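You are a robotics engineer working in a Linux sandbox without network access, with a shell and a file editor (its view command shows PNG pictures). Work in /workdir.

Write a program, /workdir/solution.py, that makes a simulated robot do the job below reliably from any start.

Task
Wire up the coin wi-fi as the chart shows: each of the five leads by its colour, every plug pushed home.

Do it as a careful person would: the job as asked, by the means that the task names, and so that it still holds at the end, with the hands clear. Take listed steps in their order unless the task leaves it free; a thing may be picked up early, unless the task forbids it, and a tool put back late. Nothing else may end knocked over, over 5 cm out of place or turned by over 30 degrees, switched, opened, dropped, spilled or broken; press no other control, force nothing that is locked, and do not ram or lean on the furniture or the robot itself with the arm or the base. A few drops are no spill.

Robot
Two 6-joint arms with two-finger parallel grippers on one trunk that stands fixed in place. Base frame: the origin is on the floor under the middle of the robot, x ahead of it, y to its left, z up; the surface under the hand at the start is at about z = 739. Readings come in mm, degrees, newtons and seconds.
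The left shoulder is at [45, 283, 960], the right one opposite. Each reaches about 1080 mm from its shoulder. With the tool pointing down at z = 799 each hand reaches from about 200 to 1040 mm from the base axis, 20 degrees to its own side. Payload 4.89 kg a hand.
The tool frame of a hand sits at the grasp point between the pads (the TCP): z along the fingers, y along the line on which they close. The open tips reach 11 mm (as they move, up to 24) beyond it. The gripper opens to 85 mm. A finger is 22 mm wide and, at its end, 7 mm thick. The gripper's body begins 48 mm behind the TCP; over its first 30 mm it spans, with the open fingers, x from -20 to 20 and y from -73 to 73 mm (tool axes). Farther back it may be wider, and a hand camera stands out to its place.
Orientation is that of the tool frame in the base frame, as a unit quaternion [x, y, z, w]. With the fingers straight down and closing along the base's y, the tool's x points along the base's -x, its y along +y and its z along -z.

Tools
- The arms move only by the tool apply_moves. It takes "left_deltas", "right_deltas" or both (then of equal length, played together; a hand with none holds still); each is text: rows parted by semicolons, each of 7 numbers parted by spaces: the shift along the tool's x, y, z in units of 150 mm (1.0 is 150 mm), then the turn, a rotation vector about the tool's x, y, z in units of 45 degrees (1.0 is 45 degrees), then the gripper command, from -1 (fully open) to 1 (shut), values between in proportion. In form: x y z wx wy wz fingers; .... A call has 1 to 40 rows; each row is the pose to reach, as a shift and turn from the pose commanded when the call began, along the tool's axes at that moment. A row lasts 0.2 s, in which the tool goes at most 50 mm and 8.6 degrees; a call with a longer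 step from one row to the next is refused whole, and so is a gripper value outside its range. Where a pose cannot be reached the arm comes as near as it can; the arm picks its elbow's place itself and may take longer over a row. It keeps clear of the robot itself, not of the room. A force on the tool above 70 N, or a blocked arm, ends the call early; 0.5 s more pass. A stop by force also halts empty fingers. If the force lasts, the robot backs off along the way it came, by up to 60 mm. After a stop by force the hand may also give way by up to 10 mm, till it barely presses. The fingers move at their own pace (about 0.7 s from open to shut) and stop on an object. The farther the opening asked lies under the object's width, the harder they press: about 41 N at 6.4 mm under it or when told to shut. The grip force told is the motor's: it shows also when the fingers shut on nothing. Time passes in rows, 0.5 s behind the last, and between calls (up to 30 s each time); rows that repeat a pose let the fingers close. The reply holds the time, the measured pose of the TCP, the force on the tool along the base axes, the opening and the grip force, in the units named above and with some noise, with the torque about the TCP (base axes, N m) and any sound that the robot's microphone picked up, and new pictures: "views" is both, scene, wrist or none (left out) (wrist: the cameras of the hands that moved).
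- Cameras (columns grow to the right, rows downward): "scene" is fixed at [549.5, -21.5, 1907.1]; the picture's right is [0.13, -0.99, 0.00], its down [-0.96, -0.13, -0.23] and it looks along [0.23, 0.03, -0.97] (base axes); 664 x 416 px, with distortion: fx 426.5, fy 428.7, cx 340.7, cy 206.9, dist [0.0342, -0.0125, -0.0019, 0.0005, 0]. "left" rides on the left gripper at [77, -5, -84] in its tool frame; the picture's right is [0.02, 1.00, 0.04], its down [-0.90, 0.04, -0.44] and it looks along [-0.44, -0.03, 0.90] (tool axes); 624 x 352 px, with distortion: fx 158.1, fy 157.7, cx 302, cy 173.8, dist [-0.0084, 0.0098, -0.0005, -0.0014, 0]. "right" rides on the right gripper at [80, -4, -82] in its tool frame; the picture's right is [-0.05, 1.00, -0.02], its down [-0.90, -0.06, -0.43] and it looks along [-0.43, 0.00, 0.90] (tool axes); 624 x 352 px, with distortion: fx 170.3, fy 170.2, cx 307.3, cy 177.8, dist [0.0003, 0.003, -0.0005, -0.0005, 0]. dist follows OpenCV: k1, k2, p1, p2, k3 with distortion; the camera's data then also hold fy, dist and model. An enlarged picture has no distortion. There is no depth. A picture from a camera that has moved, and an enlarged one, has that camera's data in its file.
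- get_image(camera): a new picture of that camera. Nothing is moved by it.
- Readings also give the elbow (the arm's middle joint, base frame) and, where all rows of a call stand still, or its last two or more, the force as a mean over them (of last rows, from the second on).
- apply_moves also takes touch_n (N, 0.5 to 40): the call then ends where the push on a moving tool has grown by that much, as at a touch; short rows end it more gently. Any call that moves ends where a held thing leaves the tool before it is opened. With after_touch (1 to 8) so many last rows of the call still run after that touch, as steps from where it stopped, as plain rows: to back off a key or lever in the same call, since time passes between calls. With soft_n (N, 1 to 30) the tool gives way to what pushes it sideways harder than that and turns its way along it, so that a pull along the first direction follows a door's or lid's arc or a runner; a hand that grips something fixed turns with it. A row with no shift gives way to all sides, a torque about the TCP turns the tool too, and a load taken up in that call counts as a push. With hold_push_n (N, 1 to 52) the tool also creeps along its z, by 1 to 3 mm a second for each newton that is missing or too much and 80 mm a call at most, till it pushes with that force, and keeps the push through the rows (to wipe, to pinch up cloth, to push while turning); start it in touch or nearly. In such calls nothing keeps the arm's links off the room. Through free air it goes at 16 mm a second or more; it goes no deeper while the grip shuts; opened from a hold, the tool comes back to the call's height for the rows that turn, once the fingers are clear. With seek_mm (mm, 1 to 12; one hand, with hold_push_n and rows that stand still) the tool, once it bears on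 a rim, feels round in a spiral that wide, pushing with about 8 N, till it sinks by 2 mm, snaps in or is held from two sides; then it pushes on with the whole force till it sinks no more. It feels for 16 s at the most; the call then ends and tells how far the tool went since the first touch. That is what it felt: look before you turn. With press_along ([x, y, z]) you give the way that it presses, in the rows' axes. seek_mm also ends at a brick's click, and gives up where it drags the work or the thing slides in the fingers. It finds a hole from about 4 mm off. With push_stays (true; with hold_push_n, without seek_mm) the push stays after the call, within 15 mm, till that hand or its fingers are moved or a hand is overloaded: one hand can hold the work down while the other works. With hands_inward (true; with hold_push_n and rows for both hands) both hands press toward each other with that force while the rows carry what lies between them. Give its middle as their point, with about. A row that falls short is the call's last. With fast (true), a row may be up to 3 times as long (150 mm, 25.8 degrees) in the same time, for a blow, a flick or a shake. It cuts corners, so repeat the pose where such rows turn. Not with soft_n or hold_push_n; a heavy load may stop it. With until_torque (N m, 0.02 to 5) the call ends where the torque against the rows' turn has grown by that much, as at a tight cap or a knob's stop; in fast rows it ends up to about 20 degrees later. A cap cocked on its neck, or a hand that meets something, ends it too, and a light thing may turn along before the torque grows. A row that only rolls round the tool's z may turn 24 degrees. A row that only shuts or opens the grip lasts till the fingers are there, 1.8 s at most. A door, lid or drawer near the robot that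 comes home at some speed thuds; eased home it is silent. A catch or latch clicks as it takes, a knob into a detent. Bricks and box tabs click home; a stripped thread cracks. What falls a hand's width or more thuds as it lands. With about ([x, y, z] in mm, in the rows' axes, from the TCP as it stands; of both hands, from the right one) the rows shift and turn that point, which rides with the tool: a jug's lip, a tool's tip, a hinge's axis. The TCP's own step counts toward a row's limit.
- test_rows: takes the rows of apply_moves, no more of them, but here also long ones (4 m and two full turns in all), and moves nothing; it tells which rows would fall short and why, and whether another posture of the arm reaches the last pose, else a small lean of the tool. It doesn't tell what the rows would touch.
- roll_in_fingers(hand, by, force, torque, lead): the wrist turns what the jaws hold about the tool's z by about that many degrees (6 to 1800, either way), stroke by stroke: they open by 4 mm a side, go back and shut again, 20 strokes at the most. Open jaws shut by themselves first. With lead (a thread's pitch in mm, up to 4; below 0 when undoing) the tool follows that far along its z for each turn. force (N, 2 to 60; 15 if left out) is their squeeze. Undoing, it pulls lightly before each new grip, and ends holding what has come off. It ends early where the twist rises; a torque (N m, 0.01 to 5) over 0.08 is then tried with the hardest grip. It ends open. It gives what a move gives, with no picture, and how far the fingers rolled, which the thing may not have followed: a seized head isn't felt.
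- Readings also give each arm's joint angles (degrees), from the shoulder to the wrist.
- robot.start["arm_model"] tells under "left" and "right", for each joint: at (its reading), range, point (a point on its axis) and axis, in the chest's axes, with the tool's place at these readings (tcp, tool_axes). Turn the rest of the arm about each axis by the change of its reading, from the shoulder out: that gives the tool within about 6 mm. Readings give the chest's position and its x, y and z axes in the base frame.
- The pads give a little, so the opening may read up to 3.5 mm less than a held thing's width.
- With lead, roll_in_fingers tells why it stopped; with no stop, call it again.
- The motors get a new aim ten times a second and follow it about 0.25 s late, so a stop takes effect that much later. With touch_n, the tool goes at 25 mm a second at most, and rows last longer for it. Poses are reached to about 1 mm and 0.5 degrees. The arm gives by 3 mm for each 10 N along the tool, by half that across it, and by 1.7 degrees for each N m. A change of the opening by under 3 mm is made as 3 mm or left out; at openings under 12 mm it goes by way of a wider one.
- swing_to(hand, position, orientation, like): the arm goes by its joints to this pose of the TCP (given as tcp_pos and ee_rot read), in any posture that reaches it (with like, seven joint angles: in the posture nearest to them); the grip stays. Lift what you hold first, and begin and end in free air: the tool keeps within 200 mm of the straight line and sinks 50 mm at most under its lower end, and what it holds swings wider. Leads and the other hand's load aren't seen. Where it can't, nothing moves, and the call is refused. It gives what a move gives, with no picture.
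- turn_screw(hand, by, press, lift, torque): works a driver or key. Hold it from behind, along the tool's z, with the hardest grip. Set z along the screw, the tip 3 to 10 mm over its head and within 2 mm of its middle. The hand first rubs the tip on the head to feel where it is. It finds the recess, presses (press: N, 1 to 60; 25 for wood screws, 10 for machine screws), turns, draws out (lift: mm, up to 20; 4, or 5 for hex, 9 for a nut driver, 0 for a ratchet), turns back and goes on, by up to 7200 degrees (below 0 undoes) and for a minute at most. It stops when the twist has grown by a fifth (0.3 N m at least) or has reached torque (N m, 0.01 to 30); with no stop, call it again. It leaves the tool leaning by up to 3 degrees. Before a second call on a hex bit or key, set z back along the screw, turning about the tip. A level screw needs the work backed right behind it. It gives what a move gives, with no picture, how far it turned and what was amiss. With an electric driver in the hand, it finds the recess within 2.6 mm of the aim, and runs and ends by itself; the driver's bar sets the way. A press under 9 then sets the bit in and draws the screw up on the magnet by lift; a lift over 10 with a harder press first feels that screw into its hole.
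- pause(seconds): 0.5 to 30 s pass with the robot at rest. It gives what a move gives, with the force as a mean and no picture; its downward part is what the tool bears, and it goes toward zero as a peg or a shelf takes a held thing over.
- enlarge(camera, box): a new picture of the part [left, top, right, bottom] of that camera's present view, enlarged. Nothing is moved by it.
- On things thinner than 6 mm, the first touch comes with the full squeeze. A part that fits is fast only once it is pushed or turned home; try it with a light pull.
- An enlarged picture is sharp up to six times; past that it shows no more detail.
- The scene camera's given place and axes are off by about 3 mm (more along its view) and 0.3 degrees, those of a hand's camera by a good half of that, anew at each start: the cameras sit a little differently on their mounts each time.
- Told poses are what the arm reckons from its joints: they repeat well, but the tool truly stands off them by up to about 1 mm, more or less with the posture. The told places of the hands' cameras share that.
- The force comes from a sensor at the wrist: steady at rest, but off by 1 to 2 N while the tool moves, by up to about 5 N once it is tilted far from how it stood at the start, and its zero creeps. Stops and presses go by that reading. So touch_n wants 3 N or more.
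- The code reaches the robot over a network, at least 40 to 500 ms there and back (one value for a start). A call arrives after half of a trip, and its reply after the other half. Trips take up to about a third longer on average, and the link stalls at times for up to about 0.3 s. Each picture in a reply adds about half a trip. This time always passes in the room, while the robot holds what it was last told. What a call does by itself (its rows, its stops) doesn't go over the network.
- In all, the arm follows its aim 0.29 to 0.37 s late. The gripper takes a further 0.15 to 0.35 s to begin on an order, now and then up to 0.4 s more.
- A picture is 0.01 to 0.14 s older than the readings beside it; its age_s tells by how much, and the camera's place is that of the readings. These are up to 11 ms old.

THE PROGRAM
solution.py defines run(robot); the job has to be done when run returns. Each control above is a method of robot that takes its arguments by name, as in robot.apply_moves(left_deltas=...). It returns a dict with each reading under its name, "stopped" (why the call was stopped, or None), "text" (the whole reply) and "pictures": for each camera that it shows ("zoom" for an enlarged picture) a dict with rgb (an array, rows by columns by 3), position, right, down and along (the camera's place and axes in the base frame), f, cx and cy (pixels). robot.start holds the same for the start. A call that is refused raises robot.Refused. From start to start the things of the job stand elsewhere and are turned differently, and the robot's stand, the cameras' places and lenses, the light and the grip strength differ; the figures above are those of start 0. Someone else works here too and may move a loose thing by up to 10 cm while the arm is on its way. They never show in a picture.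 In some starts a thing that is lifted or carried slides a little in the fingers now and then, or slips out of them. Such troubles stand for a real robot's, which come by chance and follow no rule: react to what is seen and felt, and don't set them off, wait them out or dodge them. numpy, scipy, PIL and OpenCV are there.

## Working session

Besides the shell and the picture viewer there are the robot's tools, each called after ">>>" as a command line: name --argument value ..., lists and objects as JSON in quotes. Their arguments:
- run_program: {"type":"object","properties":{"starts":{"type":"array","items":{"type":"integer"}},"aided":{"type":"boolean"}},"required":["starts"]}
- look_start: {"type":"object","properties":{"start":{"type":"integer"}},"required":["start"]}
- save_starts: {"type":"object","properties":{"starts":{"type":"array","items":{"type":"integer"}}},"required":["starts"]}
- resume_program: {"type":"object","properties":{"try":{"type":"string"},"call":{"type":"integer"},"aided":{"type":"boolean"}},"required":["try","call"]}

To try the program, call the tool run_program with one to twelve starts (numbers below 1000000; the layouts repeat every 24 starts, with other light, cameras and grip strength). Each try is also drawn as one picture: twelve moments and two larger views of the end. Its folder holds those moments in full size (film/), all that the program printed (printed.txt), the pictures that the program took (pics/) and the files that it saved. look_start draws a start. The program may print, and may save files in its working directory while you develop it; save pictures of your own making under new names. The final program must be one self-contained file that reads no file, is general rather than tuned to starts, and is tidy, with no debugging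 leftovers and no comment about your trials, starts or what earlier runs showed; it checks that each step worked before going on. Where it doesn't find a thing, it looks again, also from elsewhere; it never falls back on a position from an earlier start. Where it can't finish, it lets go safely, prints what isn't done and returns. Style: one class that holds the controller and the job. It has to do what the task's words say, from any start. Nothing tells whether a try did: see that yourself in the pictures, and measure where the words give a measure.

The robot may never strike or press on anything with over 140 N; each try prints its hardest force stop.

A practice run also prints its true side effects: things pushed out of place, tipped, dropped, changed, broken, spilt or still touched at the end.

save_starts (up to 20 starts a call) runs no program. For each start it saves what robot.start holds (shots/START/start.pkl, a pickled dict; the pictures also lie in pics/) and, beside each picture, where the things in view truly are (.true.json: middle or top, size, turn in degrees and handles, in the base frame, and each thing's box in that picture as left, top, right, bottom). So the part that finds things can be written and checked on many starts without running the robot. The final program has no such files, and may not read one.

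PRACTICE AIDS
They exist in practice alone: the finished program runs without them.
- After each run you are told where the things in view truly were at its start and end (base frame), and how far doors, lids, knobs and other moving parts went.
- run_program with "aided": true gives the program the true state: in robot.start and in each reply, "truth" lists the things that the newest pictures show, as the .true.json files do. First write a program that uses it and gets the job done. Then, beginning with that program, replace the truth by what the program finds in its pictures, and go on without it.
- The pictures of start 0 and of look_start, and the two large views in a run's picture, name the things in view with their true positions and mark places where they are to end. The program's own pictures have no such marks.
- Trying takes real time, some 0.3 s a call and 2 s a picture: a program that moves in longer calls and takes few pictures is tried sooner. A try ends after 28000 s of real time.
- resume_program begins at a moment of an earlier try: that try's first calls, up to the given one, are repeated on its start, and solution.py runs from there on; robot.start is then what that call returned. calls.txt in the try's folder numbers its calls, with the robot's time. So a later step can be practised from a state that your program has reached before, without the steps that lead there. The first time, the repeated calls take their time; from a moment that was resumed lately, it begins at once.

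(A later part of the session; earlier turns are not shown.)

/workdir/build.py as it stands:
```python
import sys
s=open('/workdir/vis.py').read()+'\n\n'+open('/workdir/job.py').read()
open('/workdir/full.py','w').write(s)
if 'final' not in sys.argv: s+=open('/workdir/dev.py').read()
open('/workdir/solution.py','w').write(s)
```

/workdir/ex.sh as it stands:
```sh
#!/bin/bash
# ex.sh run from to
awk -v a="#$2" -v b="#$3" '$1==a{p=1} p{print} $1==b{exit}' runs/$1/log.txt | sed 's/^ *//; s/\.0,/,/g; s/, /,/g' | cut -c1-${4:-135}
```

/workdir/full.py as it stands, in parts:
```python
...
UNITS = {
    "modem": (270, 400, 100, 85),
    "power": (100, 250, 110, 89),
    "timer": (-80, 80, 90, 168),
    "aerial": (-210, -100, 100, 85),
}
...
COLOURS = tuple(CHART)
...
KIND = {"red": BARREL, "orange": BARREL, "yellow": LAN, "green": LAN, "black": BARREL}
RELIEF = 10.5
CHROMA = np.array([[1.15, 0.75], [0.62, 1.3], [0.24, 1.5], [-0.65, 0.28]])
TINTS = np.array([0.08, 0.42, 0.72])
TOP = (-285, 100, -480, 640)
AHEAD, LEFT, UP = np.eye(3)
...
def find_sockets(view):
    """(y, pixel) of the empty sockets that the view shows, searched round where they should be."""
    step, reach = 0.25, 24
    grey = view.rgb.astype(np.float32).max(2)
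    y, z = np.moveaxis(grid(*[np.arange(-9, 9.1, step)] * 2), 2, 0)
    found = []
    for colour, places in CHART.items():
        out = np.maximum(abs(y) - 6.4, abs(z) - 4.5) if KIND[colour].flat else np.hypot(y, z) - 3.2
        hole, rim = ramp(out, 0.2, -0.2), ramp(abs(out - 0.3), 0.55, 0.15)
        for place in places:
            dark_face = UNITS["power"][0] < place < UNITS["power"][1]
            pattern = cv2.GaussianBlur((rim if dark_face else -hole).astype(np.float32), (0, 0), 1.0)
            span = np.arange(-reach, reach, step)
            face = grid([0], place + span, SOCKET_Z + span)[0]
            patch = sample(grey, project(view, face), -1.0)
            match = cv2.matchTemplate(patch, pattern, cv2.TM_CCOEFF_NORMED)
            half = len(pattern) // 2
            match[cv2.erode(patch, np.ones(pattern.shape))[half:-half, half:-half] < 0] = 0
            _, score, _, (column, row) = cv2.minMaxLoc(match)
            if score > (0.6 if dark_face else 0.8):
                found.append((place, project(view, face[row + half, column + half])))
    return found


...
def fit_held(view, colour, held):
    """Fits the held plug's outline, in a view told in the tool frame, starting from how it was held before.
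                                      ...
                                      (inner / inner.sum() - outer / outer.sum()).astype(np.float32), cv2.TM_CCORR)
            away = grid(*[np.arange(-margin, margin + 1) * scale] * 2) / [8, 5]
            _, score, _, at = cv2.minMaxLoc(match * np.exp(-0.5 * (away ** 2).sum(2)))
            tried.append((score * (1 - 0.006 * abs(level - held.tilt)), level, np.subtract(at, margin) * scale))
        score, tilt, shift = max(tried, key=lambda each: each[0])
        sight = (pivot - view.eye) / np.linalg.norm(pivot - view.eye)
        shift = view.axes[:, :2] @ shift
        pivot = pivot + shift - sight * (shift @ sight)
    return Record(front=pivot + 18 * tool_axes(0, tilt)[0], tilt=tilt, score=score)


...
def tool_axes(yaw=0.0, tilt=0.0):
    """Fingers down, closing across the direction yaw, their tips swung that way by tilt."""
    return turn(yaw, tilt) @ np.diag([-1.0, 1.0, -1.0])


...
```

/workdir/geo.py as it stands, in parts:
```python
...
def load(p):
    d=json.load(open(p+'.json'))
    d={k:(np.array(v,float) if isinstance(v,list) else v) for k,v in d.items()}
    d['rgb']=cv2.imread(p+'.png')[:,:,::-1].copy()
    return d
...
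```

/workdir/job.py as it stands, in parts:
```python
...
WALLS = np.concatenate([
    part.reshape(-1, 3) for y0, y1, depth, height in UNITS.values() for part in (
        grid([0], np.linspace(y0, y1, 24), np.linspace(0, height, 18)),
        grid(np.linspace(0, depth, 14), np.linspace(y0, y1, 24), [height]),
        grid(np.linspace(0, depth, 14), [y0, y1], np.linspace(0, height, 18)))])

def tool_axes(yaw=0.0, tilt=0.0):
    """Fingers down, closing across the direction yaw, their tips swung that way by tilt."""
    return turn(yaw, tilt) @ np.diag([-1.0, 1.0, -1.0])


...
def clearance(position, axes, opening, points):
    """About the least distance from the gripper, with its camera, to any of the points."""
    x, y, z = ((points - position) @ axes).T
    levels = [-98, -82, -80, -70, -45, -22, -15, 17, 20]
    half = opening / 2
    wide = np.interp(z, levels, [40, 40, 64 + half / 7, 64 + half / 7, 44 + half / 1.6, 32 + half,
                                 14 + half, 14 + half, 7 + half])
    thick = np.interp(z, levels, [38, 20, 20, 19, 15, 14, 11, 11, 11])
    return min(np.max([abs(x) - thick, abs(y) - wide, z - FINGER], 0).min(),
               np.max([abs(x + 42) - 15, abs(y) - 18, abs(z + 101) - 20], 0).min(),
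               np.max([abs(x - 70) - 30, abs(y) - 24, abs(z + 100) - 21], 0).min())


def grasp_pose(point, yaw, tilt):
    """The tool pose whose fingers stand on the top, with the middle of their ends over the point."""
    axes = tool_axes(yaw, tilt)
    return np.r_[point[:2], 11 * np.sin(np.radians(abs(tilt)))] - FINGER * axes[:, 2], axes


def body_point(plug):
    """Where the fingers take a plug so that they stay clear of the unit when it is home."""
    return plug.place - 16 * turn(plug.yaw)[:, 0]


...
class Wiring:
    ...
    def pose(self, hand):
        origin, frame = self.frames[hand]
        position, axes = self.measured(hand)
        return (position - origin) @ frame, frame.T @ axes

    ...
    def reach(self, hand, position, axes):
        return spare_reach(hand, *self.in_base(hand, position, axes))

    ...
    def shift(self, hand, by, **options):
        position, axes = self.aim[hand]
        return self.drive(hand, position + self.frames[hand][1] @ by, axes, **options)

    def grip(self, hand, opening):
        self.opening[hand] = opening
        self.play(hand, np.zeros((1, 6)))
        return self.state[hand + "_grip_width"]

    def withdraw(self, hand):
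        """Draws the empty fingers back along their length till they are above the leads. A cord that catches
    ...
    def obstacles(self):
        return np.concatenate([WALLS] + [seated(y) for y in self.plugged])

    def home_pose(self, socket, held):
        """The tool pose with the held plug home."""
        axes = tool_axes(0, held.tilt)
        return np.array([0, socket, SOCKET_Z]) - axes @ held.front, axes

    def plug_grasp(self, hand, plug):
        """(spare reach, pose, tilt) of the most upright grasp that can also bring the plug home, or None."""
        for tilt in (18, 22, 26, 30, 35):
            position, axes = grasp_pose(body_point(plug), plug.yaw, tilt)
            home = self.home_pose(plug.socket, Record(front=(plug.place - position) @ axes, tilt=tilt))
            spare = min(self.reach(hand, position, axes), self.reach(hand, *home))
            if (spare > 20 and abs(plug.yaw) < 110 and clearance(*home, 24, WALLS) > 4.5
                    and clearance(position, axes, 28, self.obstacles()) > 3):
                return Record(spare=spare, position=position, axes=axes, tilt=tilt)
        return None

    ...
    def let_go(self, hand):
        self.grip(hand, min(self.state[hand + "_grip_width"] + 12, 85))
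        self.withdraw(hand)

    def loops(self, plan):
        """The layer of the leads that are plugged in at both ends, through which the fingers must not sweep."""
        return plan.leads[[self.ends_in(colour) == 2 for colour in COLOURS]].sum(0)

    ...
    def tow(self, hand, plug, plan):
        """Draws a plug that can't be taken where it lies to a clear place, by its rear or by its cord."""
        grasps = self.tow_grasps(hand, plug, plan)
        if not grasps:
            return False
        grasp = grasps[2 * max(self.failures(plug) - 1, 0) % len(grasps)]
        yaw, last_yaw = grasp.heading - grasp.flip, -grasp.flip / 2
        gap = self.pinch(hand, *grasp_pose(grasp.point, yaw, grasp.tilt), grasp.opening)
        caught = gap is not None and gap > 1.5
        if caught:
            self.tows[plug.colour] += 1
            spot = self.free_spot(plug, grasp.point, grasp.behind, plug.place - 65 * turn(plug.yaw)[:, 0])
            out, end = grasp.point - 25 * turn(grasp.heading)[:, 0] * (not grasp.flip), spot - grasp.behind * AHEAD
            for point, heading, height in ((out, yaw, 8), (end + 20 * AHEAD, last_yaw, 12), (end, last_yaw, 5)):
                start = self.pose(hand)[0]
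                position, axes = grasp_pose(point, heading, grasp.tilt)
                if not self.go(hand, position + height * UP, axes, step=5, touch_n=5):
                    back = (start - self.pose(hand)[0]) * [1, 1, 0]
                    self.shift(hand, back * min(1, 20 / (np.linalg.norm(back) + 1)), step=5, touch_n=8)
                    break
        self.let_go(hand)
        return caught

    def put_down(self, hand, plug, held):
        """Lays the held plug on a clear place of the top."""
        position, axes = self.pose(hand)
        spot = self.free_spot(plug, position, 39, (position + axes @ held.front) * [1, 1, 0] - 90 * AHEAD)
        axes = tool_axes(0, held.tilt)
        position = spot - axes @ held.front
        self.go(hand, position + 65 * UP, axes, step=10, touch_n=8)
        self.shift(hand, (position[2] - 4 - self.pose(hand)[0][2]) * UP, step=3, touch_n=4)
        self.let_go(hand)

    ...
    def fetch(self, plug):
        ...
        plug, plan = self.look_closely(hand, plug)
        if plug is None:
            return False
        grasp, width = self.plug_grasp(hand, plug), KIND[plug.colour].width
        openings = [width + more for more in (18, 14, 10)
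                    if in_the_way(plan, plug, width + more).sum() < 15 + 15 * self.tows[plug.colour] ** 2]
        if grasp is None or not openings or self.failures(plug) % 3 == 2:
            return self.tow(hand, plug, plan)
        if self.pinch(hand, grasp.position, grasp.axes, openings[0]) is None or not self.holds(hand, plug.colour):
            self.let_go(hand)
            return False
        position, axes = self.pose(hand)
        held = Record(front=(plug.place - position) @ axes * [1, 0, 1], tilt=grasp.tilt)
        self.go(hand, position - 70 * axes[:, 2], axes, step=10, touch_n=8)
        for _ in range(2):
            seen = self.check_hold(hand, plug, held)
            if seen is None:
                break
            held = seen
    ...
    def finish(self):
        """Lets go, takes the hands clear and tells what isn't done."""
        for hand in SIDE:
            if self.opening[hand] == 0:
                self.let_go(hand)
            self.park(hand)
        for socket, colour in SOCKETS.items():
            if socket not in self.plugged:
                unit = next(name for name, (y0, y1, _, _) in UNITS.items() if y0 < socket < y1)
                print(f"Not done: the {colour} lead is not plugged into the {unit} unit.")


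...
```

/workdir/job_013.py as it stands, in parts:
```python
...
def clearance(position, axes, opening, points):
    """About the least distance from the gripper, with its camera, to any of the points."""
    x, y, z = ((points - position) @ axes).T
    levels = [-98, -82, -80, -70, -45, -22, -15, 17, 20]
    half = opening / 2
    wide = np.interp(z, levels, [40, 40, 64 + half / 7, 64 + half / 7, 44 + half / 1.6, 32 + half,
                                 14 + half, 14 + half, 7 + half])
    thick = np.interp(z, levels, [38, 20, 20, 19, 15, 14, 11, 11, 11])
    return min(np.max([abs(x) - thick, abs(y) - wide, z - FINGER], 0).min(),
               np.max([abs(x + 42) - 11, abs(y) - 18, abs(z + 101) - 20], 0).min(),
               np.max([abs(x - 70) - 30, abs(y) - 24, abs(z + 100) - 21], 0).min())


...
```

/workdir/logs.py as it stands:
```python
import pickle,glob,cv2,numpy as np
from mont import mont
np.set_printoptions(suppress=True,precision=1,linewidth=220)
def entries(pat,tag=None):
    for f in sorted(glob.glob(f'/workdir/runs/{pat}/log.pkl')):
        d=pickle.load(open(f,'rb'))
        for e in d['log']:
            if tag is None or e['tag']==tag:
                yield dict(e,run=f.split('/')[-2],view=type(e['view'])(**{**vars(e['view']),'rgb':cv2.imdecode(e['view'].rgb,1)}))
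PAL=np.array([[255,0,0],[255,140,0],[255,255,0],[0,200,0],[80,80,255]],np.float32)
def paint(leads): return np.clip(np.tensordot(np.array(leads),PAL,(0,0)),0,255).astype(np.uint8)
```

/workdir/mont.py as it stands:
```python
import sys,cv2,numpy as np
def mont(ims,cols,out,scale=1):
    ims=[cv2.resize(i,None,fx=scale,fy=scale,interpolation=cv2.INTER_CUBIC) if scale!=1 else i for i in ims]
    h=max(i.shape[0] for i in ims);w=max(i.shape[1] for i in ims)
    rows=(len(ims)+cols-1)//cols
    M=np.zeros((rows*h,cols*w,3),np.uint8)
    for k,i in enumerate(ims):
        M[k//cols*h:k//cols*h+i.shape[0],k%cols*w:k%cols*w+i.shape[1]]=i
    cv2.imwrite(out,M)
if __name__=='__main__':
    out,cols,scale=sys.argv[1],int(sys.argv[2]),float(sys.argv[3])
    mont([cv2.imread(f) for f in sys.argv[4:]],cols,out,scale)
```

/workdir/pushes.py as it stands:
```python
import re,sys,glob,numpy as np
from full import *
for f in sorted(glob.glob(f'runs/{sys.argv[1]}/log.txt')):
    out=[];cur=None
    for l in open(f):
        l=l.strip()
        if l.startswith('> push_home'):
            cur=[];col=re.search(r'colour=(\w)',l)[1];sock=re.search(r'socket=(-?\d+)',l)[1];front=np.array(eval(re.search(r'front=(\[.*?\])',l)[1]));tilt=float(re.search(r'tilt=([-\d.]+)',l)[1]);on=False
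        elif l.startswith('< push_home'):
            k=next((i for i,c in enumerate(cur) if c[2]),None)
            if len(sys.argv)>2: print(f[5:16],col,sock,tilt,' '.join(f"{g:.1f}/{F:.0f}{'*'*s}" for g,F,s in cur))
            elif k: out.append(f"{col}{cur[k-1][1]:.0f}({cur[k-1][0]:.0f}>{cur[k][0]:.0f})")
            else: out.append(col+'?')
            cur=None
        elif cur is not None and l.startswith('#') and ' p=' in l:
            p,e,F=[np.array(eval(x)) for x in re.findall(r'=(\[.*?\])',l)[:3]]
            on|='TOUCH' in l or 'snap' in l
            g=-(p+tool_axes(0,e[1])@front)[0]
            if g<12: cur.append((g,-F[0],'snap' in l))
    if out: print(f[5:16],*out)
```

```bash
cd /workdir; python summ.py -b runs/014_* | cut -c1-220; grep -B7 -A3 "passed its" runs/014_*/log.txt | cut -d/ -f2- | sed 's/log.txt.//; s/  */ /g' | cut -c1-200; python pushes.py '014_*'
```

```text
== runs/014_start24
  home -0.5 0.5 0.2 1.0 -0.0 -0.0 -0.8 -0.5 -0.5 -1.0
== runs/014_start41
#189 b175 (-136,211,38) .93 TOW w11.9
  home 0.5 1.2 1.5 1.5 2.2 1.0 1.0 0.8 1.8 1.5
== runs/014_start43
#154 g-50 (-82,-184,-38) .94 w14.8 NOHOLD PUT_DOWN FAIL
#176 g-180 (-80,-220,-15) .92 TOW w14.8
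#338 b0 (-96,47,-22) .74 TOW w11.6
#358 b0 (-162,44,-52) .81 w12.0 NOHOLD PUT_DOWN FAIL
#381 b0 (-205,0,-38) .79 w12.0 NOHOLD PUT_DOWN FAIL
   > survey [1]
#402 b0 (-151,10,-15) .98 w11.6 NOHOLD PUT_DOWN FAIL
   > survey [1]
#422 b0 (-203,3,-38) .87 w12.0 NOHOLD PUT_DOWN FAIL
   > survey [2]
#446 g-50 (-170,-38,45) .94 w15.2 NOHOLD PUT_DOWN FAIL
   > survey [2]
#471 g-50 (-149,-70,38) .96 w14.8 NOHOLD PUT_DOWN FAIL
#494 b0 (-165,25,-15) .87 TOW w3.20
  home 1.5 0.8 1.0 1.0 2.0 1.2 0.5 0.8 1.8 0.8
== runs/014_start44
#60 g-50 (-64,-149,30) .93 TOW w3.20
#182 b175 (-79,56,-15) .79 TOW w11.9
  home -0.8 -0.2 -0.0 0.5 -0.2 0.2 -0.0 -2.5 0.8 0.2
== runs/014_start45
#291 b0 (-32,15,-38) .83 TOW w3.30 TOUCH@tow
#311 b0 (-53,98,-38) .85 TOW w12.1
  home 0.5 1.5 2.2 1.8 1.5 0.8 1.8 1.8 1.8 1.2
== runs/014_start46
#122 o125 (-87,55,30) .95 TOW w2.40
#143 o125 (-151,46,38) .86 TOW w11.6
#229 g-50 (-52,-191,45) .94 TOW w3.20
#281 g-50 (-103,-206,0) .90 TOW w3.20
#401 o125 (-178,72,30) .78 TOW w3.20
  home 0.5 -0.0 1.0 0.2 1.2 -0.2 -0.0 0.2 0.8 0.2
== runs/014_start47
  home 0.8 1.0 1.0 1.8 0.5 0.2 1.5 1.2 2.2 1.8
== runs/014_start50
#97 b0 (-54,44,-15) .78 w12.0 NOHOLD PUT_DOWN FAIL
#220 g-50 (-98,-74,15) .91 TOW w2.30
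  ! #233 r t=512 p=[-116.4, -196.0, 382.9] ypr=[-0.3, 0.1, -0.1] F=[0.4, 0.6, -0.9] w=14.4 thud
#240 b0 (-180,-4,-45) .75 w12.0 NOHOLD PUT_DOWN FAIL
#263 b0 (-140,20,-22) .77 w12.0 NOHOLD PUT_DOWN FAIL
   > survey [1]
#347 b0 (-194,-3,-45) .77 w12.0 NOHOLD PUT_DOWN FAIL
#370 b0 (-152,20,-22) .80 w12.0 NOHOLD PUT_DOWN FAIL
   > survey [1]
#391 g-50 (-64,-148,-45) .95 w15.2 NOHOLD PUT_DOWN FAIL
   > survey [1]
#445 b0 (-194,-33,-45) .81 w12.0 NOHOLD PUT_DOWN FAIL
#468 b0 (-178,3,-30) .80 TOW w2.90
#489 b0 (-213,52,-22) .65 w12.0 NOHOLD PUT_DOWN FAIL
#512 b0 (-175,-2,-8) .79 TOW w2.90
#566 y50 (-142,163,-52) .94 w14.8 NOHOLD PUT_DOWN !thud FAIL
#589 y50 (-162,95,-15) .95 w14.8 NOHOLD PUT_DOWN FAIL
   > survey [1]
  home -0.5 -0.8 -0.8 -1.2 -0.2 0.8 -1.2 -2.0 -1.5 -1.8
014_start50/ #549 r t=1323 p=[-25.2, -1.7, 64.3] ypr=[-0.1, 20.3, -0.1] F=[-2.0, -5.0, 0.7] w=12.0 
014_start50/ #550 r t=1325 p=[-24.1, -1.9, 64.5] ypr=[-0.1, 20.0, 0.1] F=[-7.1, -4.4, 1.7] w=12.0 
014_start50/ #551 r t=1326 p=[-22.7, -1.7, 64.6] ypr=[-0.1, 19.7, -0.1] F=[-10.6, -5.2, 0.1] w=12.0 
014_start50/ #552 r t=1328 p=[-21.5, -2.0, 64.5] ypr=[0.0, 19.6, 0.0] F=[-16.3, -3.7, 2.8] w=12.0 
014_start50/ #553 r t=1329 p=[-20.9, -2.1, 64.7] ypr=[0.1, 19.3, -0.1] F=[-20.6, -4.4, 2.6] w=12.0 
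014_start50/ #554 r t=1331 p=[-17.7, -2.3, 64.1] ypr=[0.2, 20.1, 0.0] F=[-20.9, -1.7, -0.7] w=12.0 snap 
014_start50/ #555 r t=1332 p=[-16.6, -2.2, 63.9] ypr=[-0.1, 21.3, 0.3] F=[-4.4, -1.6, -2.6] w=12.0 
014_start50/ #556 r t=1333 p=[-15.9, -2.5, 65.5] ypr=[-0.3, 21.5, 0.4] F=[-0.4, -0.5, 0.3] w=12.0 row 1 (right hand): the force on the tool passed its limit at 70 N (the readings are from after the 
014_start50/ < push_home True
014_start50/ #557 r t=1334 p=[-15.9, -2.4, 65.0] ypr=[-0.3, 21.5, 0.4] F=[2.5, -0.0, 0.4] w=23.7 
014_start50/ > withdraw [right] 
014_start24 o13(0>-2) g40(2>-3) b16(1>-1) o15(2>-1) g42(1>-3) y15(1>-1) b18(2>-1) y14(2>-1) r14(1>-2) r14(-1>-2)
014_start41 o12(4>1) b17(4>0) o18(1>-1) g11(2>0) g12(2>-0) y10(2>-0) y18(6>2) b14(2>1) r19(2>-2) r18(5>1)
014_start43 o15(1>-0) y10(2>-0) b14(1>-1) o9(3>0) g20(2>1) y42(1>-3) r31(2>-3) r23(4>1) b10(4>1) g17(4>1)
014_start44 b21(2>-2) y44(1>-3) r13(-0>-2) r10(1>-1) o13(1>-1) o10(2>-1) g22(3>-0) g17(2>0) y18(4>0) b18(1>-1)
014_start45 y8(4>2) b17(1>-0) g9(2>1) o16(5>2) g40(1>-1) o8(2>0) r25(2>-2) r19(5>2) b17(3>-0) y14(4>2)
014_start46 y15(3>-0) b11(0>-2) o13(1>-1) b23(2>-2) y14(2>0) r12(0>-2) g11(1>-1) g8(1>-1) r27(0>-3) o10(-0>-2)
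014_start47 b9(-0>-3) y20(2>0) g12(3>1) o13(2>-0) b22(4>0) o13(4>0) g18(2>0) y15(4>1) r32(0>-3) r19(5>1)
014_start50 b13(-0>-3) g30(2>-1) y30(2>-1) r26(1>-2) r13(-0>-2) o13(2>-1) o19(-3>-5) g22(2>-1) b21(-1>-5) y40(1>-4)
```

```bash
cd /workdir && cat > t22.py <<'E'
import re,sys,glob,pickle,numpy as np
from full import *
R=[]
for f in sorted(glob.glob(f'runs/{sys.argv[1]}/log.txt')):
    H={e['call']:e for e in pickle.load(open(f[:-3]+'pkl','rb'))['log'] if e['tag']=='check_hold'}
    cur=None
    for l in open(f):
        l=l.strip()
        if 'zoom' in l and 'check_hold' in l: call=int(l.split()[0][1:])
        if l.startswith('> push_home'):
            cur=[];col=re.search(r'colour=(\w+)',l)[1];sock=int(re.search(r'socket=(-?\d+)',l)[1]);front=np.array(eval(re.search(r'front=(\[.*?\])',l)[1]));tilt=float(re.search(r'tilt=([-\d.]+)',l)[1])
        elif l.startswith('< push_home'):
            k=next((i for i,c in enumerate(cur) if c[3]),None)
            T=[t for t in H[call]['truth'] if t['colour']==col and t['centre'][2]>55]
            if k and KIND[col].flat==(len(sys.argv)<3) and T:
                t=T[0];R.append((max(-c[1][0] for c in cur[:k]),f[5:16],col[0],sock,tilt,abs(90-t['tilt']),t['yaw'],cur[:k+1],call))
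            cur=None
        elif cur is not None and l.startswith('#') and ' p=' in l:
            p,e,F=[np.array(eval(x)) for x in re.findall(r'=(\[.*?\])',l)[:3]]
            q=p+tool_axes(0,e[1])@front-[0,sock,45]
            if q[0]>-13: cur.append((q,F,e,'snap' in l))
R.sort(key=lambda r:r[0])
for r in R[:40:4]+R[-16:]:
    c=r[7];print(f"{r[0]:.0f} {r[1]}#{r[8]} {r[2]}{r[3]} tilt{r[4]:.1f}/{r[5]} yaw{r[6]:.0f} dy{c[-2][0][1]-c[0][0][1]:.1f} dz{c[-2][0][2]-c[0][0][2]:.1f}",' '.join(f"{-q[0]:.1f}/{-F[0]:.0f}" for q,F,e,s in c),'Fyz',c[-2][1][1:])
print(len(R),[round(r[0]) for r in R])
print('tilt err',[round(r[4]-r[5]) for r in R])
print('yaw',[round(r[6]) for r in R])
E
python t22.py '01[234]_*'
```

```text
8 013_start26#134 g-50 tilt21.2/22 yaw-0 dy0.2 dz0.1 9.8/-4 9.5/4 6.9/3 5.6/7 3.3/8 1.2/10 Fyz [-1.2  1.4]
9 014_start45#38 y50 tilt24.2/24 yaw1 dy0.3 dz0.2 12.6/-0 11.2/2 9.0/3 7.7/6 6.3/9 3.7/8 1.6/10 Fyz [0.8 1.2]
10 014_start43#70 y310 tilt16.5/18 yaw-1 dy0.0 dz-0.1 8.3/-0 7.4/4 5.5/6 4.4/10 2.2/10 -0.0/11 Fyz [-0.4  1.5]
11 012_start35#374 g-180 tilt17.2/18 yaw-1 dy0.1 dz0.1 9.9/-1 9.0/3 7.0/4 5.5/6 3.9/11 1.7/9 -0.9/11 Fyz [0.7 1.6]
11 013_start38#134 g-50 tilt21.2/21 yaw0 dy0.0 dz-0.2 11.2/0 10.0/4 8.3/5 6.4/7 5.0/11 2.6/11 0.7/12 Fyz [-1.   1.9]
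12 013_start40#367 y50 tilt20.5/22 yaw0 dy-0.1 dz-0.3 11.8/1 9.8/5 7.7/4 6.6/7 5.2/12 2.5/11 1.2/14 Fyz [0.2 2. ]
12 014_start41#134 g-50 tilt20.5/22 yaw0 dy0.1 dz0.3 10.8/0 9.4/4 7.6/4 6.0/6 4.8/12 2.4/11 0.5/14 Fyz [1.4 1. ]
14 012_start26#416 y50 tilt22.8/22 yaw-0 dy0.3 dz-0.2 11.3/-0 10.0/2 7.7/3 6.2/7 5.2/10 4.3/14 0.5/10 Fyz [-1.2  2. ]
14 012_start31#81 y310 tilt18.0/18 yaw-0 dy-0.1 dz-0.1 10.2/-1 9.5/7 7.5/6 6.3/10 5.1/14 2.0/10 Fyz [0.1 4. ]
15 013_start39#271 y50 tilt21.2/22 yaw-1 dy-0.4 dz0.1 9.6/0 9.1/5 6.6/5 6.0/10 4.5/12 2.6/15 -0.0/13 Fyz [1.4 1.4]
22 014_start44#276 g-50 tilt20.5/22 yaw-0 dy-0.2 dz0.1 8.7/-0 7.4/4 6.1/6 5.0/9 2.9/14 2.6/22 -0.1/16 Fyz [-0.9  1.5]
22 012_start31#406 g-50 tilt20.5/22 yaw-0 dy0.0 dz-0.2 7.6/2 6.6/5 4.9/8 4.0/13 2.9/15 2.7/22 -0.4/21 Fyz [0.  3.5]
23 013_start33#100 y310 tilt18.0/19 yaw1 dy-0.4 dz0.1 9.6/0 9.2/7 6.0/5 5.1/9 3.5/15 3.4/23 0.5/20 -1.1/24 Fyz [-0.3  1.4]
30 014_start50#68 g-180 tilt16.5/18 yaw-0 dy-3.5 dz1.6 11.6/-1 11.6/8 11.5/14 11.6/2 11.7/2 10.9/-1 11.2/1 4.3/-1 4.3/9 4.2/16 2.5/16 2.4/25 2.3/30 -1.1/23 Fyz [-1.1  4. ]
30 014_start50#130 y310 tilt18.0/19 yaw-0 dy-0.6 dz0.2 8.8/1 8.4/5 6.6/10 4.6/7 3.3/14 2.4/17 2.3/26 2.2/30 -1.5/23 Fyz [1.6 2.2]
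32 012_start33#281 g-180 tilt15.0/17 yaw-0 dy0.5 dz-0.6 9.7/0 8.6/4 6.3/4 5.1/9 4.5/14 3.8/18 1.1/16 0.2/24 0.1/32 -1.4/33 Fyz [-0.3  3.2]
33 012_start36#162 y310 tilt13.5/18 yaw0 dy0.1 dz-0.1 7.8/-0 6.9/5 5.6/8 3.5/10 2.9/17 2.1/20 2.0/28 0.4/33 -2.6/30 Fyz [2.  3.5]
36 013_start33#281 g-50 tilt19.8/22 yaw-0 dy0.5 dz-0.7 10.3/0 9.4/4 7.4/4 6.0/10 5.3/13 4.6/18 1.3/17 1.1/24 1.1/31 1.1/36 -2.5/3 Fyz [-2.6  3. ]
37 013_start33#318 g-180 tilt15.0/18 yaw-0 dy0.7 dz-0.7 10.0/-0 8.4/4 6.7/4 5.5/8 4.4/13 3.8/18 3.5/24 0.6/26 0.6/30 0.6/37 -1.4/39 Fyz [-0.2  2.5]
38 013_start37#315 g-180 tilt16.5/18 yaw-1 dy-0.1 dz-0.2 8.7/-2 8.0/5 5.5/4 4.6/10 3.7/14 1.6/16 0.9/23 0.9/29 0.8/38 -1.7/37 Fyz [1.2 4.3]
40 014_start50#620 y50 tilt22.0/25 yaw-0 dy-1.3 dz-0.4 9.6/-1 9.6/7 9.6/12 9.6/20 9.6/4 9.6/3 8.3/-2 8.2/-2 1.8/-1 1.7/8 1.7/14 1.6/20 1.5/24 1.3/30 1.3/34 1.2/38 1.1/40 -4.1/30 Fyz [-2.   1.4]
40 014_start24#69 g-50 tilt23.5/27 yaw-0 dy0.7 dz-0.2 8.0/2 6.5/6 4.5/7 3.5/11 3.0/18 2.6/22 2.4/25 2.1/30 1.7/36 1.6/40 -3.4/30 Fyz [-2.3  3.1]
40 014_start45#167 g-180 tilt16.5/18 yaw-0 dy0.4 dz-0.7 10.7/-1 9.5/2 8.5/4 6.2/6 5.1/12 4.0/17 3.9/23 1.5/19 1.5/30 1.4/33 1.2/36 1.0/40 -0.6/38 Fyz [-0.5  2.3]
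42 014_start43#241 y50 tilt22.0/25 yaw-1 dy-0.1 dz-0.4 7.4/-0 6.6/5 4.5/6 3.9/11 3.1/18 2.6/20 1.1/24 1.1/28 1.1/33 1.0/39 1.1/42 -2.9/34 Fyz [2.4 1.4]
42 014_start24#169 g-180 tilt15.8/18 yaw-0 dy0.1 dz-0.3 6.2/0 6.2/8 4.2/10 3.2/14 2.6/19 1.7/26 1.4/30 1.3/34 1.5/38 1.3/42 -2.7/34 Fyz [-0.5  2.7]
44 014_start44#91 y310 tilt15.0/17 yaw-0 dy-0.1 dz-0.4 8.7/1 8.1/6 7.2/10 4.7/9 4.1/14 3.3/20 3.2/28 3.0/28 2.0/33 1.9/37 1.9/40 1.5/44 -3.3/35 Fyz [3.5 1.3]
79 [8, 8, 9, 9, 9, 9, 10, 10, 10, 10, 10, 10, 11, 11, 11, 11, 11, 12, 12, 12, 12, 12, 12, 12, 12, 13, 13, 13, 14, 14, 14, 14, 14, 14, 14, 15, 15, 15, 15, 15, 15, 15, 15, 16, 16, 17, 17, 17, 17, 17, 17, 18, 18, 18, 18, 18, 18, 19, 19, 20, 20, 22, 22, 22, 22, 23, 30, 30, 32, 33, 36, 37, 38, 40, 40, 40, 42, 42, 44]
tilt err [-1, -1, -2, -2, 0, -1, -2, -1, -2, 0, 0, 0, -1, 0, -1, -2, 0, 0, -1, 0, -2, -2, 0, 0, -2, -1, -2, 0, 1, 2, 0, -1, 0, -1, -1, 0, -1, 1, 0, 0, -1, -2, -2, -2, -1, -2, 0, 0, 0, -1, -4, -1, -1, -2, 0, 0, 0, -2, -1, 2, -2, -2, -2, -2, -2, -1, -2, -1, -2, -4, -2, -3, -2, -3, -4, -2, -3, -2, -2]
yaw [0, 0, 1, 0, 1, 0, -1, 0, -1, 0, 0, -1, -1, 0, 0, 0, 0, 0, 0, 0, 0, -1, 0, -1, 0, -1, -1, 0, 0, 1, -1, 0, 0, 0, 0, 0, -1, 0, -1, 0, 0, 0, 0, 0, -1, 0, 0, 0, 0, 0, 0, 0, 0, 0, 0, 0, 0, 0, 0, 0, 0, 1, 0, 0, 0, 1, 0, 0, 0, 0, 0, 0, -1, 0, 0, 0, -1, 0, 0]
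```

```bash
cd /workdir && cat > t23.py <<'E'
from logs import *
from full import *
import sys
R=[]
for e in entries(sys.argv[1],'check_hold'):
    v=e['view'];v.eye,v.axes=e['mount'].eye,e['mount'].axes;col=e['plug'].colour;h=e['held']
    T=[t for t in e['truth'] if t['colour']==col and t['centre'][2]>55]
    if not T: continue
    f=fit_held(v,col,h);p,A=e['pose'];k=KIND[col]
    cen=lambda x: p+A@(x.front-tool_axes(0,x.tilt)[0]*(k.length+RELIEF-k.nose)/2)
    R.append((col,h.tilt,abs(90-T[0]['tilt']),f.tilt,f.score,cen(f)-T[0]['centre'],cen(h)-T[0]['centre'],e['run'],e['call'],hasattr(h,'score')))
for c in COLOURS:
    Q=[r for r in R if r[0]==c and not r[-1]]
    a=np.array([[r[2]-r[1],r[3]-r[2]] for r in Q]);ok=abs(a).max(1)<5.1
    print(c,len(Q),'true-grasp %.1f+-%.1f'%(a[ok,0].mean(),a[ok,0].std()),'fit-true %.1f+-%.1f'%(a[ok,1].mean(),a[ok,1].std()),'fit',np.mean([r[5] for r in Q],0),np.std([r[5] for r in Q],0),'grasp',np.mean([r[6] for r in Q],0),np.std([r[6] for r in Q],0))
    for r in Q:
        if abs(r[2]-r[1])>2 or abs(r[3]-r[2])>4: print('    ',r[7],r[8],'grasp',r[1],'true',r[2],'fit',r[3],round(r[4],2),r[5],r[6])
E
python t23.py '01[234]_*'
```

```text
red 40 true-grasp -0.2+-0.4 fit-true -1.2+-1.1 fit [-0.6 -0.5  0.9] [0.9 1.  1.3] grasp [-0.7  0.1  0.8] [1.1 0.4 1.4]
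orange 41 true-grasp 0.1+-1.1 fit-true -0.9+-1.2 fit [-0.5  0.   0.7] [1.2 0.8 1.2] grasp [-0.9  0.1  0.4] [1.6 0.4 1.3]
     012_start36 68 grasp 18 true 18 fit 13.5 0.76 [-1.3 -0.5  3.7] [-0.4 -0.1  4.2]
     012_start36 196 grasp 18 true 21 fit 18.75 0.78 [ 1.7  0.9 -1.6] [ 0.8  0.2 -2.1]
     014_start46 432 grasp 18 true 22 fit 18.75 0.76 [-0.9  0.7  0. ] [-1.9  0.6 -0.6]
     014_start50 324 grasp 18 true 18 fit 12.75 0.71 [0.7 0.2 0.3] [2.9 0.2 1.7]
yellow 41 true-grasp 0.0+-1.1 fit-true -0.8+-1.3 fit [-1.  -0.5  0.9] [1.1 0.9 1.2] grasp [-1.1  0.1  0.8] [1.4 0.6 1.2]
     012_start36 162 grasp 18 true 18 fit 13.5 0.76 [-2.2 -1.   4.5] [-1.7 -0.6  4.6]
     013_start40 175 grasp 18 true 14 fit 12.0 0.81 [-1.6 -0.6  2.5] [-0.7 -0.1  2.7]
     014_start43 241 grasp 22 true 25 fit 22.0 0.72 [ 0.1  0.9 -2.6] [ 1.1  1.2 -1.8]
     014_start50 620 grasp 22 true 25 fit 22.0 0.72 [-0.5 -0.5  1.5] [-0.  -0.3  1.8]
green 44 true-grasp -0.0+-1.2 fit-true -1.5+-1.1 fit [-0.6 -0.1  0.5] [1.5 0.8 1.4] grasp [-0.7  0.   0.3] [1.8 0.6 1.4]
     012_start26 329 grasp 22 true 25 fit 23.5 0.68 [-1.4  0.8 -0.6] [-2.6 -0.1 -1.4]
     013_start26 70 grasp 18 true 15 fit 15.0 0.72 [-2.6  1.1  0.6] [-3.1  0.2  0.1]
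     014_start24 69 grasp 22 true 27 fit 23.5 0.6 [2.1 0.4 1. ] [1.9 0.8 1. ]
     014_start43 457 grasp 22 true 18 fit 16.75 0.7 [-3.2 -0.4  2.3] [-3.5 -0.4  1.8]
     014_start50 401 grasp 22 true 22 fit 17.5 0.65 [-0.1 -0.4  0.6] [ 1.5 -0.4  1.5]
black 54 true-grasp -0.0+-1.1 fit-true -1.8+-1.4 fit [-0.2 -0.3  0.6] [1.4 1.  1.2] grasp [-0.2  0.   0.5] [1.8 0.5 1.3]
     012_start35 194 grasp 18 true 18 fit -9.0 0.22 [-4.8 -3.  -1.3] [-2.4 -0.5 -0.8]
     013_start37 198 grasp 22 true 25 fit 22.75 0.64 [ 0.8 -0.2 -0.5] [ 0.8 -0.3 -0.4]
     014_start24 239 grasp 18 true 15 fit 15.0 0.39 [-1.2  0.3  1.8] [-1.6  0.6  1.4]
     014_start41 286 grasp 18 true 15 fit 16.5 0.47 [-1.9 -0.4  1.4] [-3.8 -0.4  0. ]
     014_start50 251 grasp 22 true 22 fit 17.5 0.61 [1.2 0.1 0. ] [2.9 0.3 1. ]
     014_start50 274 grasp 22 true 22 fit 17.5 0.61 [-0.1 -0.6  0.6] [ 1.  -0.5  1.3]
     014_start50 358 grasp 22 true 22 fit 17.5 0.61 [ 1.1 -0.2  0.1] [ 2.7 -0.2  1. ]
     014_start50 456 grasp 22 true 22 fit 16.75 0.6 [ 0.7  0.3 -0.2] [2.6 0.5 1. ]
     014_start50 500 grasp 22 true 25 fit 20.5 0.64 [ 0.6 -0.1 -0. ] [ 1.4 -0.1  0.4]
     014_start50 544 grasp 22 true 25 fit 20.5 0.64 [ 1.5 -0.5  0.1] [ 2.7 -0.4  0.9]
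```

```bash
cd /workdir && ./ex.sh 014_start50 220 238 170; ./ex.sh 014_start50 566 586 170; python show.py 014_start50:221 014_start50:233,-140,-90,110 014_start50:567
```

```text
#220 r t=482 p=[-137.6,-102,247.9] ypr=[0,-1.9,-0.1] F=[0.1,-0.1,-0.7] w=23.7   
#221 zoom right look_closely
< look_closely [{colour=green place=[-97.2,-75.6,6.0] yaw=11.10 score=0.91 socket=-50},<v>]
> tow [right,{colour=green place=[-97.2,-75.6,6.0] yaw=11.10 score=0.91 socket=-50},<v>] 
> pinch [right,[-149.5,-86.9,24.3],M,19.00] 
#222 r t=484 p=[-150,-86.9,153.9] ypr=[15.2,-0.2,-0.1] F=[1,0.2,0.7] w=18.9   
#223 r t=485 p=[-149.3,-86.5,94.0] ypr=[15.2,-0.2,-0.1] F=[0.7,-0.2,0.0] w=18.9   
#224 r t=489 p=[-149.2,-86.2,33.1] ypr=[15.2,0.1,0.2] F=[-0.1,0,-0.1] w=18.9   
#225 r t=492 p=[-149.5,-86.6,21.8] ypr=[15.2,0.1,0.2] F=[1,0.1,0.0] w=18.9  row 12 (right hand): TOUCH 
#226 r t=493 p=[-149.3,-86.7,22.9] ypr=[15.2,0.1,0.2] F=[0.7,-0,-0.5] w=18.9   
#227 r t=494 p=[-149.3,-86.7,23.0] ypr=[14.6,0.3,0.2] F=[0.3,-0.1,-0.2] w=2.3   
< pinch 2.30
> free_spot [{colour=green place=[-97.2,-75.6,6.0] yaw=11.10 score=0.91 socket=-50},[-149.5,-86.9,6.0],54,[-161,-88.1,6.0]] 
< free_spot [-152,-73.1,6.0]
#228 r t=497 p=[-173.1,-93.9,32.8] ypr=[14.8,-0.2,0.0] F=[0.9,0.5,-0.2] w=2.3   
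#229 r t=499 p=[-186,-73.4,36.1] ypr=[0.2,-0.1,-0.3] F=[0.8,0.5,0.2] w=2.3   
#230 r t=500 p=[-206,-72.8,29.5] ypr=[-0.3,0.3,0.1] F=[1.4,-0.3,-1.0] w=2.3   
#231 r t=502 p=[-206,-72.8,29.5] ypr=[-0.3,0.3,0.1] F=[0.9,-0.2,-0.5] w=14.4   
> withdraw [right] 
#232 r t=509 p=[-206.4,-72.9,184.4] ypr=[-0.3,0.3,0.1] F=[0.7,-0.3,-0.4] w=14.4   
< withdraw None
< tow True
< fetch True
> survey [0] 
#233 r t=512 p=[-116.4,-196,382.9] ypr=[-0.3,0.1,-0.1] F=[0.4,0.6,-0.9] w=14.4 thud  
#234 zoom right survey
#235 r t=515 p=[-116.7,93.5,382.2] ypr=[0.2,0.1,-0.1] F=[1.3,-0.2,-0.4] w=14.4   
#236 zoom right survey
> withdraw [right] 
< withdraw None
#237 r t=520 p=[-514.4,-359.4,314.3] ypr=[-0.2,0.1,0.1] F=[-0.3,-0.4,-0.6] w=14.4   
#238 l t=523 p=[-112.8,395.1,383.5] ypr=[-0.1,-0.2,0.0] F=[0.2,0.3,0.1] w=23.7   
#566 l t=1358 p=[-507.9,540.9,314.0] ypr=[-0.1,0.1,-0.0] F=[0.4,-0.1,0.3] w=24.4   
#567 r t=1363 p=[-153,217.8,247.3] ypr=[0,-1.9,-0.1] F=[-0.2,-1.6,-1.2] w=23.7   
#568 zoom right look_closely
< look_closely [{colour=yellow place=[-142.1,160.4,6.0] yaw=-56.87 score=0.97 socket=50},<v>]
> pinch [right,[-155.8,181.4,26.7],M,33.00] 
#569 r t=1366 p=[-181.7,221.8,147.3] ypr=[-56.8,21.9,-0.2] F=[3,0.1,-0.8] w=32.8   
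#570 r t=1368 p=[-170.4,203,91.4] ypr=[-56.6,21.9,-0.3] F=[3,0.2,-0.5] w=32.8   
#571 r t=1372 p=[-158.1,184.4,34.9] ypr=[-56.6,21.9,-0.3] F=[2.7,0.8,-0.3] w=32.8   
#572 r t=1375 p=[-155.1,179.7,23.5] ypr=[-57.4,21.7,0.3] F=[3.7,1.3,-0.1] w=32.8  row 14 (right hand): TOUCH 
#573 r t=1376 p=[-155.1,179.7,23.6] ypr=[-57.4,21.7,0.3] F=[3.2,1,-0.6] w=32.8   
#574 r t=1378 p=[-155.1,179.6,24.2] ypr=[-57.4,21.7,0.3] F=[3.3,0.7,-0.3] w=14.8   
< pinch 14.80
#575 r t=1381 p=[-169.9,201.8,88.8] ypr=[-57.4,21.7,0.3] F=[3.2,0.4,-1.0] w=14.8   
> check_hold [right,{colour=yellow place=[-142.1,160.4,6.0] yaw=-56.87 score=0.97 socket=50},{front=[-14.8,0,25.5] tilt=22}] 
#576 r t=1389 p=[-99.6,51.2,98.5] ypr=[0.2,0.3,-0.3] F=[0.8,-0.3,-1.2] w=15.2   
#577 zoom right check_hold
< check_hold None
> put_down [right,{colour=yellow place=[-142.1,160.4,6.0] yaw=-56.87 score=0.97 socket=50},{front=[-14.8,0,25.5] tilt=22}] 
> free_spot [{colour=yellow place=[-142.1,160.4,6.0] yaw=-56.87 score=0.97 socket=50},[-99.6,51.3,98.5],39,[-174.6,51.2,0.0]] 
< free_spot [-176,81.2,6.0]
#578 r t=1395 p=[-199.6,81.2,89.9] ypr=[-0,21.9,-0.2] F=[2.2,0.2,0.3] w=14.8   
#579 r t=1401 p=[-198.9,81.3,24.3] ypr=[-0,21.8,-0.2] F=[1.9,0.4,1.1] w=14.8  row 24 (right hand): TOUCH 
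#580 r t=1402 p=[-199,81.4,24.3] ypr=[-0,21.8,-0.2] F=[2.1,0.2,0.7] w=27.2   
> withdraw [right] 
#581 r t=1411 p=[-259.3,81.3,173.5] ypr=[0.3,22,-0.1] F=[2.6,-0.4,0.2] w=26.4 thud  
< withdraw None
< put_down None
< fetch False
> survey [0] 
#582 r t=1414 p=[-115.5,-197.7,382.4] ypr=[0.2,-0.1,0.0] F=[0.5,-0.2,-0.5] w=26.4   
#583 zoom right survey
#584 r t=1417 p=[-115.8,93.3,382.4] ypr=[0.2,-0.1,0.0] F=[0.1,0.3,0.0] w=26.4   
#585 zoom right survey
> withdraw [right] 
< withdraw None
#586 r t=1422 p=[-515.2,-358.8,312.8] ypr=[-0.2,0.1,0.3] F=[0.7,0.1,-1.3] w=26.4   
```

View /workdir/v/a.png

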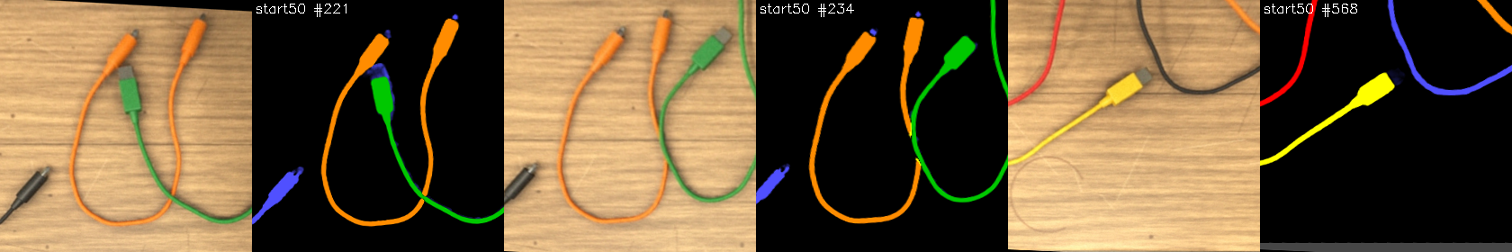

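```bash
cd /workdir && python - <<'E'
s=open('job.py').read()
s=s.replace("np.max([abs(x + 42) - 15, abs(y) - 18","np.max([abs(x + 42) - 11, abs(y) - 18")
s=s.replace('''        for tilt in (18, 22, 26, 30, 35):
            position, axes = grasp_pose(body_point(plug), plug.yaw, tilt)
            home = self.home_pose(plug.socket, Record(front=(plug.place - position) @ axes, tilt=tilt))
            spare = min(self.reach(hand, position, axes), self.reach(hand, *home))
            if (spare > 20 and abs(plug.yaw) < 110 and clearance(*home, 24, WALLS) > 4.5
                    and clearance(position, axes, 28, self.obstacles()) > 3):
''','''        for tilt in range(25 if unit_of(plug.socket) == "timer" else 18, 36, 4):
            position, axes = grasp_pose(body_point(plug), plug.yaw, tilt)
            home = self.home_pose(plug.socket, Record(front=(plug.place - position) @ axes, tilt=tilt))
            spare = min(self.reach(hand, position, axes), self.reach(hand, *home))
            if spare > 20 and abs(plug.yaw) < 110 and clearance(position, axes, 28, self.obstacles()) > 3:
''')
s=s.replace('''        """(spare reach, pose, tilt) of the most upright grasp that can also bring the plug home, or None."""''','''        """The most upright grasp that can also bring the plug home, or None. The gripper leans away from the
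        units, most of all from the tall timer."""''')
s=s.replace('''def tool_axes(''','''def unit_of(socket):
    return next(name for name, (y0, y1, _, _) in UNITS.items() if y0 < socket < y1)


def tool_axes(''',1)
s=s.replace('''                unit = next(name for name, (y0, y1, _, _) in UNITS.items() if y0 < socket < y1)
                print(f"Not done: the {colour} lead is not plugged into the {unit} unit.")''','''                print(f"Not done: the {colour} lead is not plugged into the {unit_of(socket)} unit.")''')
s=s.replace('''    def loops(self, plan):''','''    def leave_lying(self, hand):
        """Lets go on the top. The fingers open wide just above it, so that nothing rides up wedged between them."""
        self.grip(hand, min(self.state[hand + "_grip_width"] + 12, 35))
        self.shift(hand, 12 * UP, step=3, touch_n=5)
        if clearance(*self.pose(hand), 50, self.obstacles()) > 2:
            self.grip(hand, 50)
            self.opening[hand] = 32
        self.withdraw(hand)

    def loops(self, plan):''')
s=s.replace('''        self.let_go(hand)
        return caught''','''        self.leave_lying(hand)
        return caught''')
s=s.replace('''step=3, touch_n=4)
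        self.let_go(hand)''','''step=3, touch_n=4)
        self.leave_lying(hand)''')
s=s.replace('''plug.colour):
            self.let_go(hand)
            return False''','''plug.colour):
            self.leave_lying(hand)
            return False''')
open('job.py','w').write(s)
s=open('vis.py').read()
s=s.replace('''    return Record(front=pivot + 18 * tool_axes(0, tilt)[0], tilt=tilt, score=score)''','''    tilt += BEND - np.clip((tilt + BEND - 0.5 - held.tilt) / 2, -1.5, 1.5)
    return Record(front=pivot + 18 * tool_axes(0, tilt)[0], tilt=tilt, score=score)''')
s=s.replace("RELIEF = 10.5\n","RELIEF = 10.5\nBEND = 1.8\n")
s=s.replace('''dark_face = UNITS["power"][0] < place < UNITS["power"][1]''','''dark_face = unit_of(place) == "power"''')
open('vis.py','w').write(s)
E
python build.py; python -m pyflakes full.py; grep -n "let_go\|leave_lying" job.py
```

```text
419:    def let_go(self, hand):
423:    def leave_lying(self, hand):
495:        self.leave_lying(hand)
506:        self.leave_lying(hand)
627:            self.leave_lying(hand)
639:                self.let_go(hand)
652:        self.let_go(hand)
694:                self.let_go(hand)
python3.13: No module named pyflakes
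```

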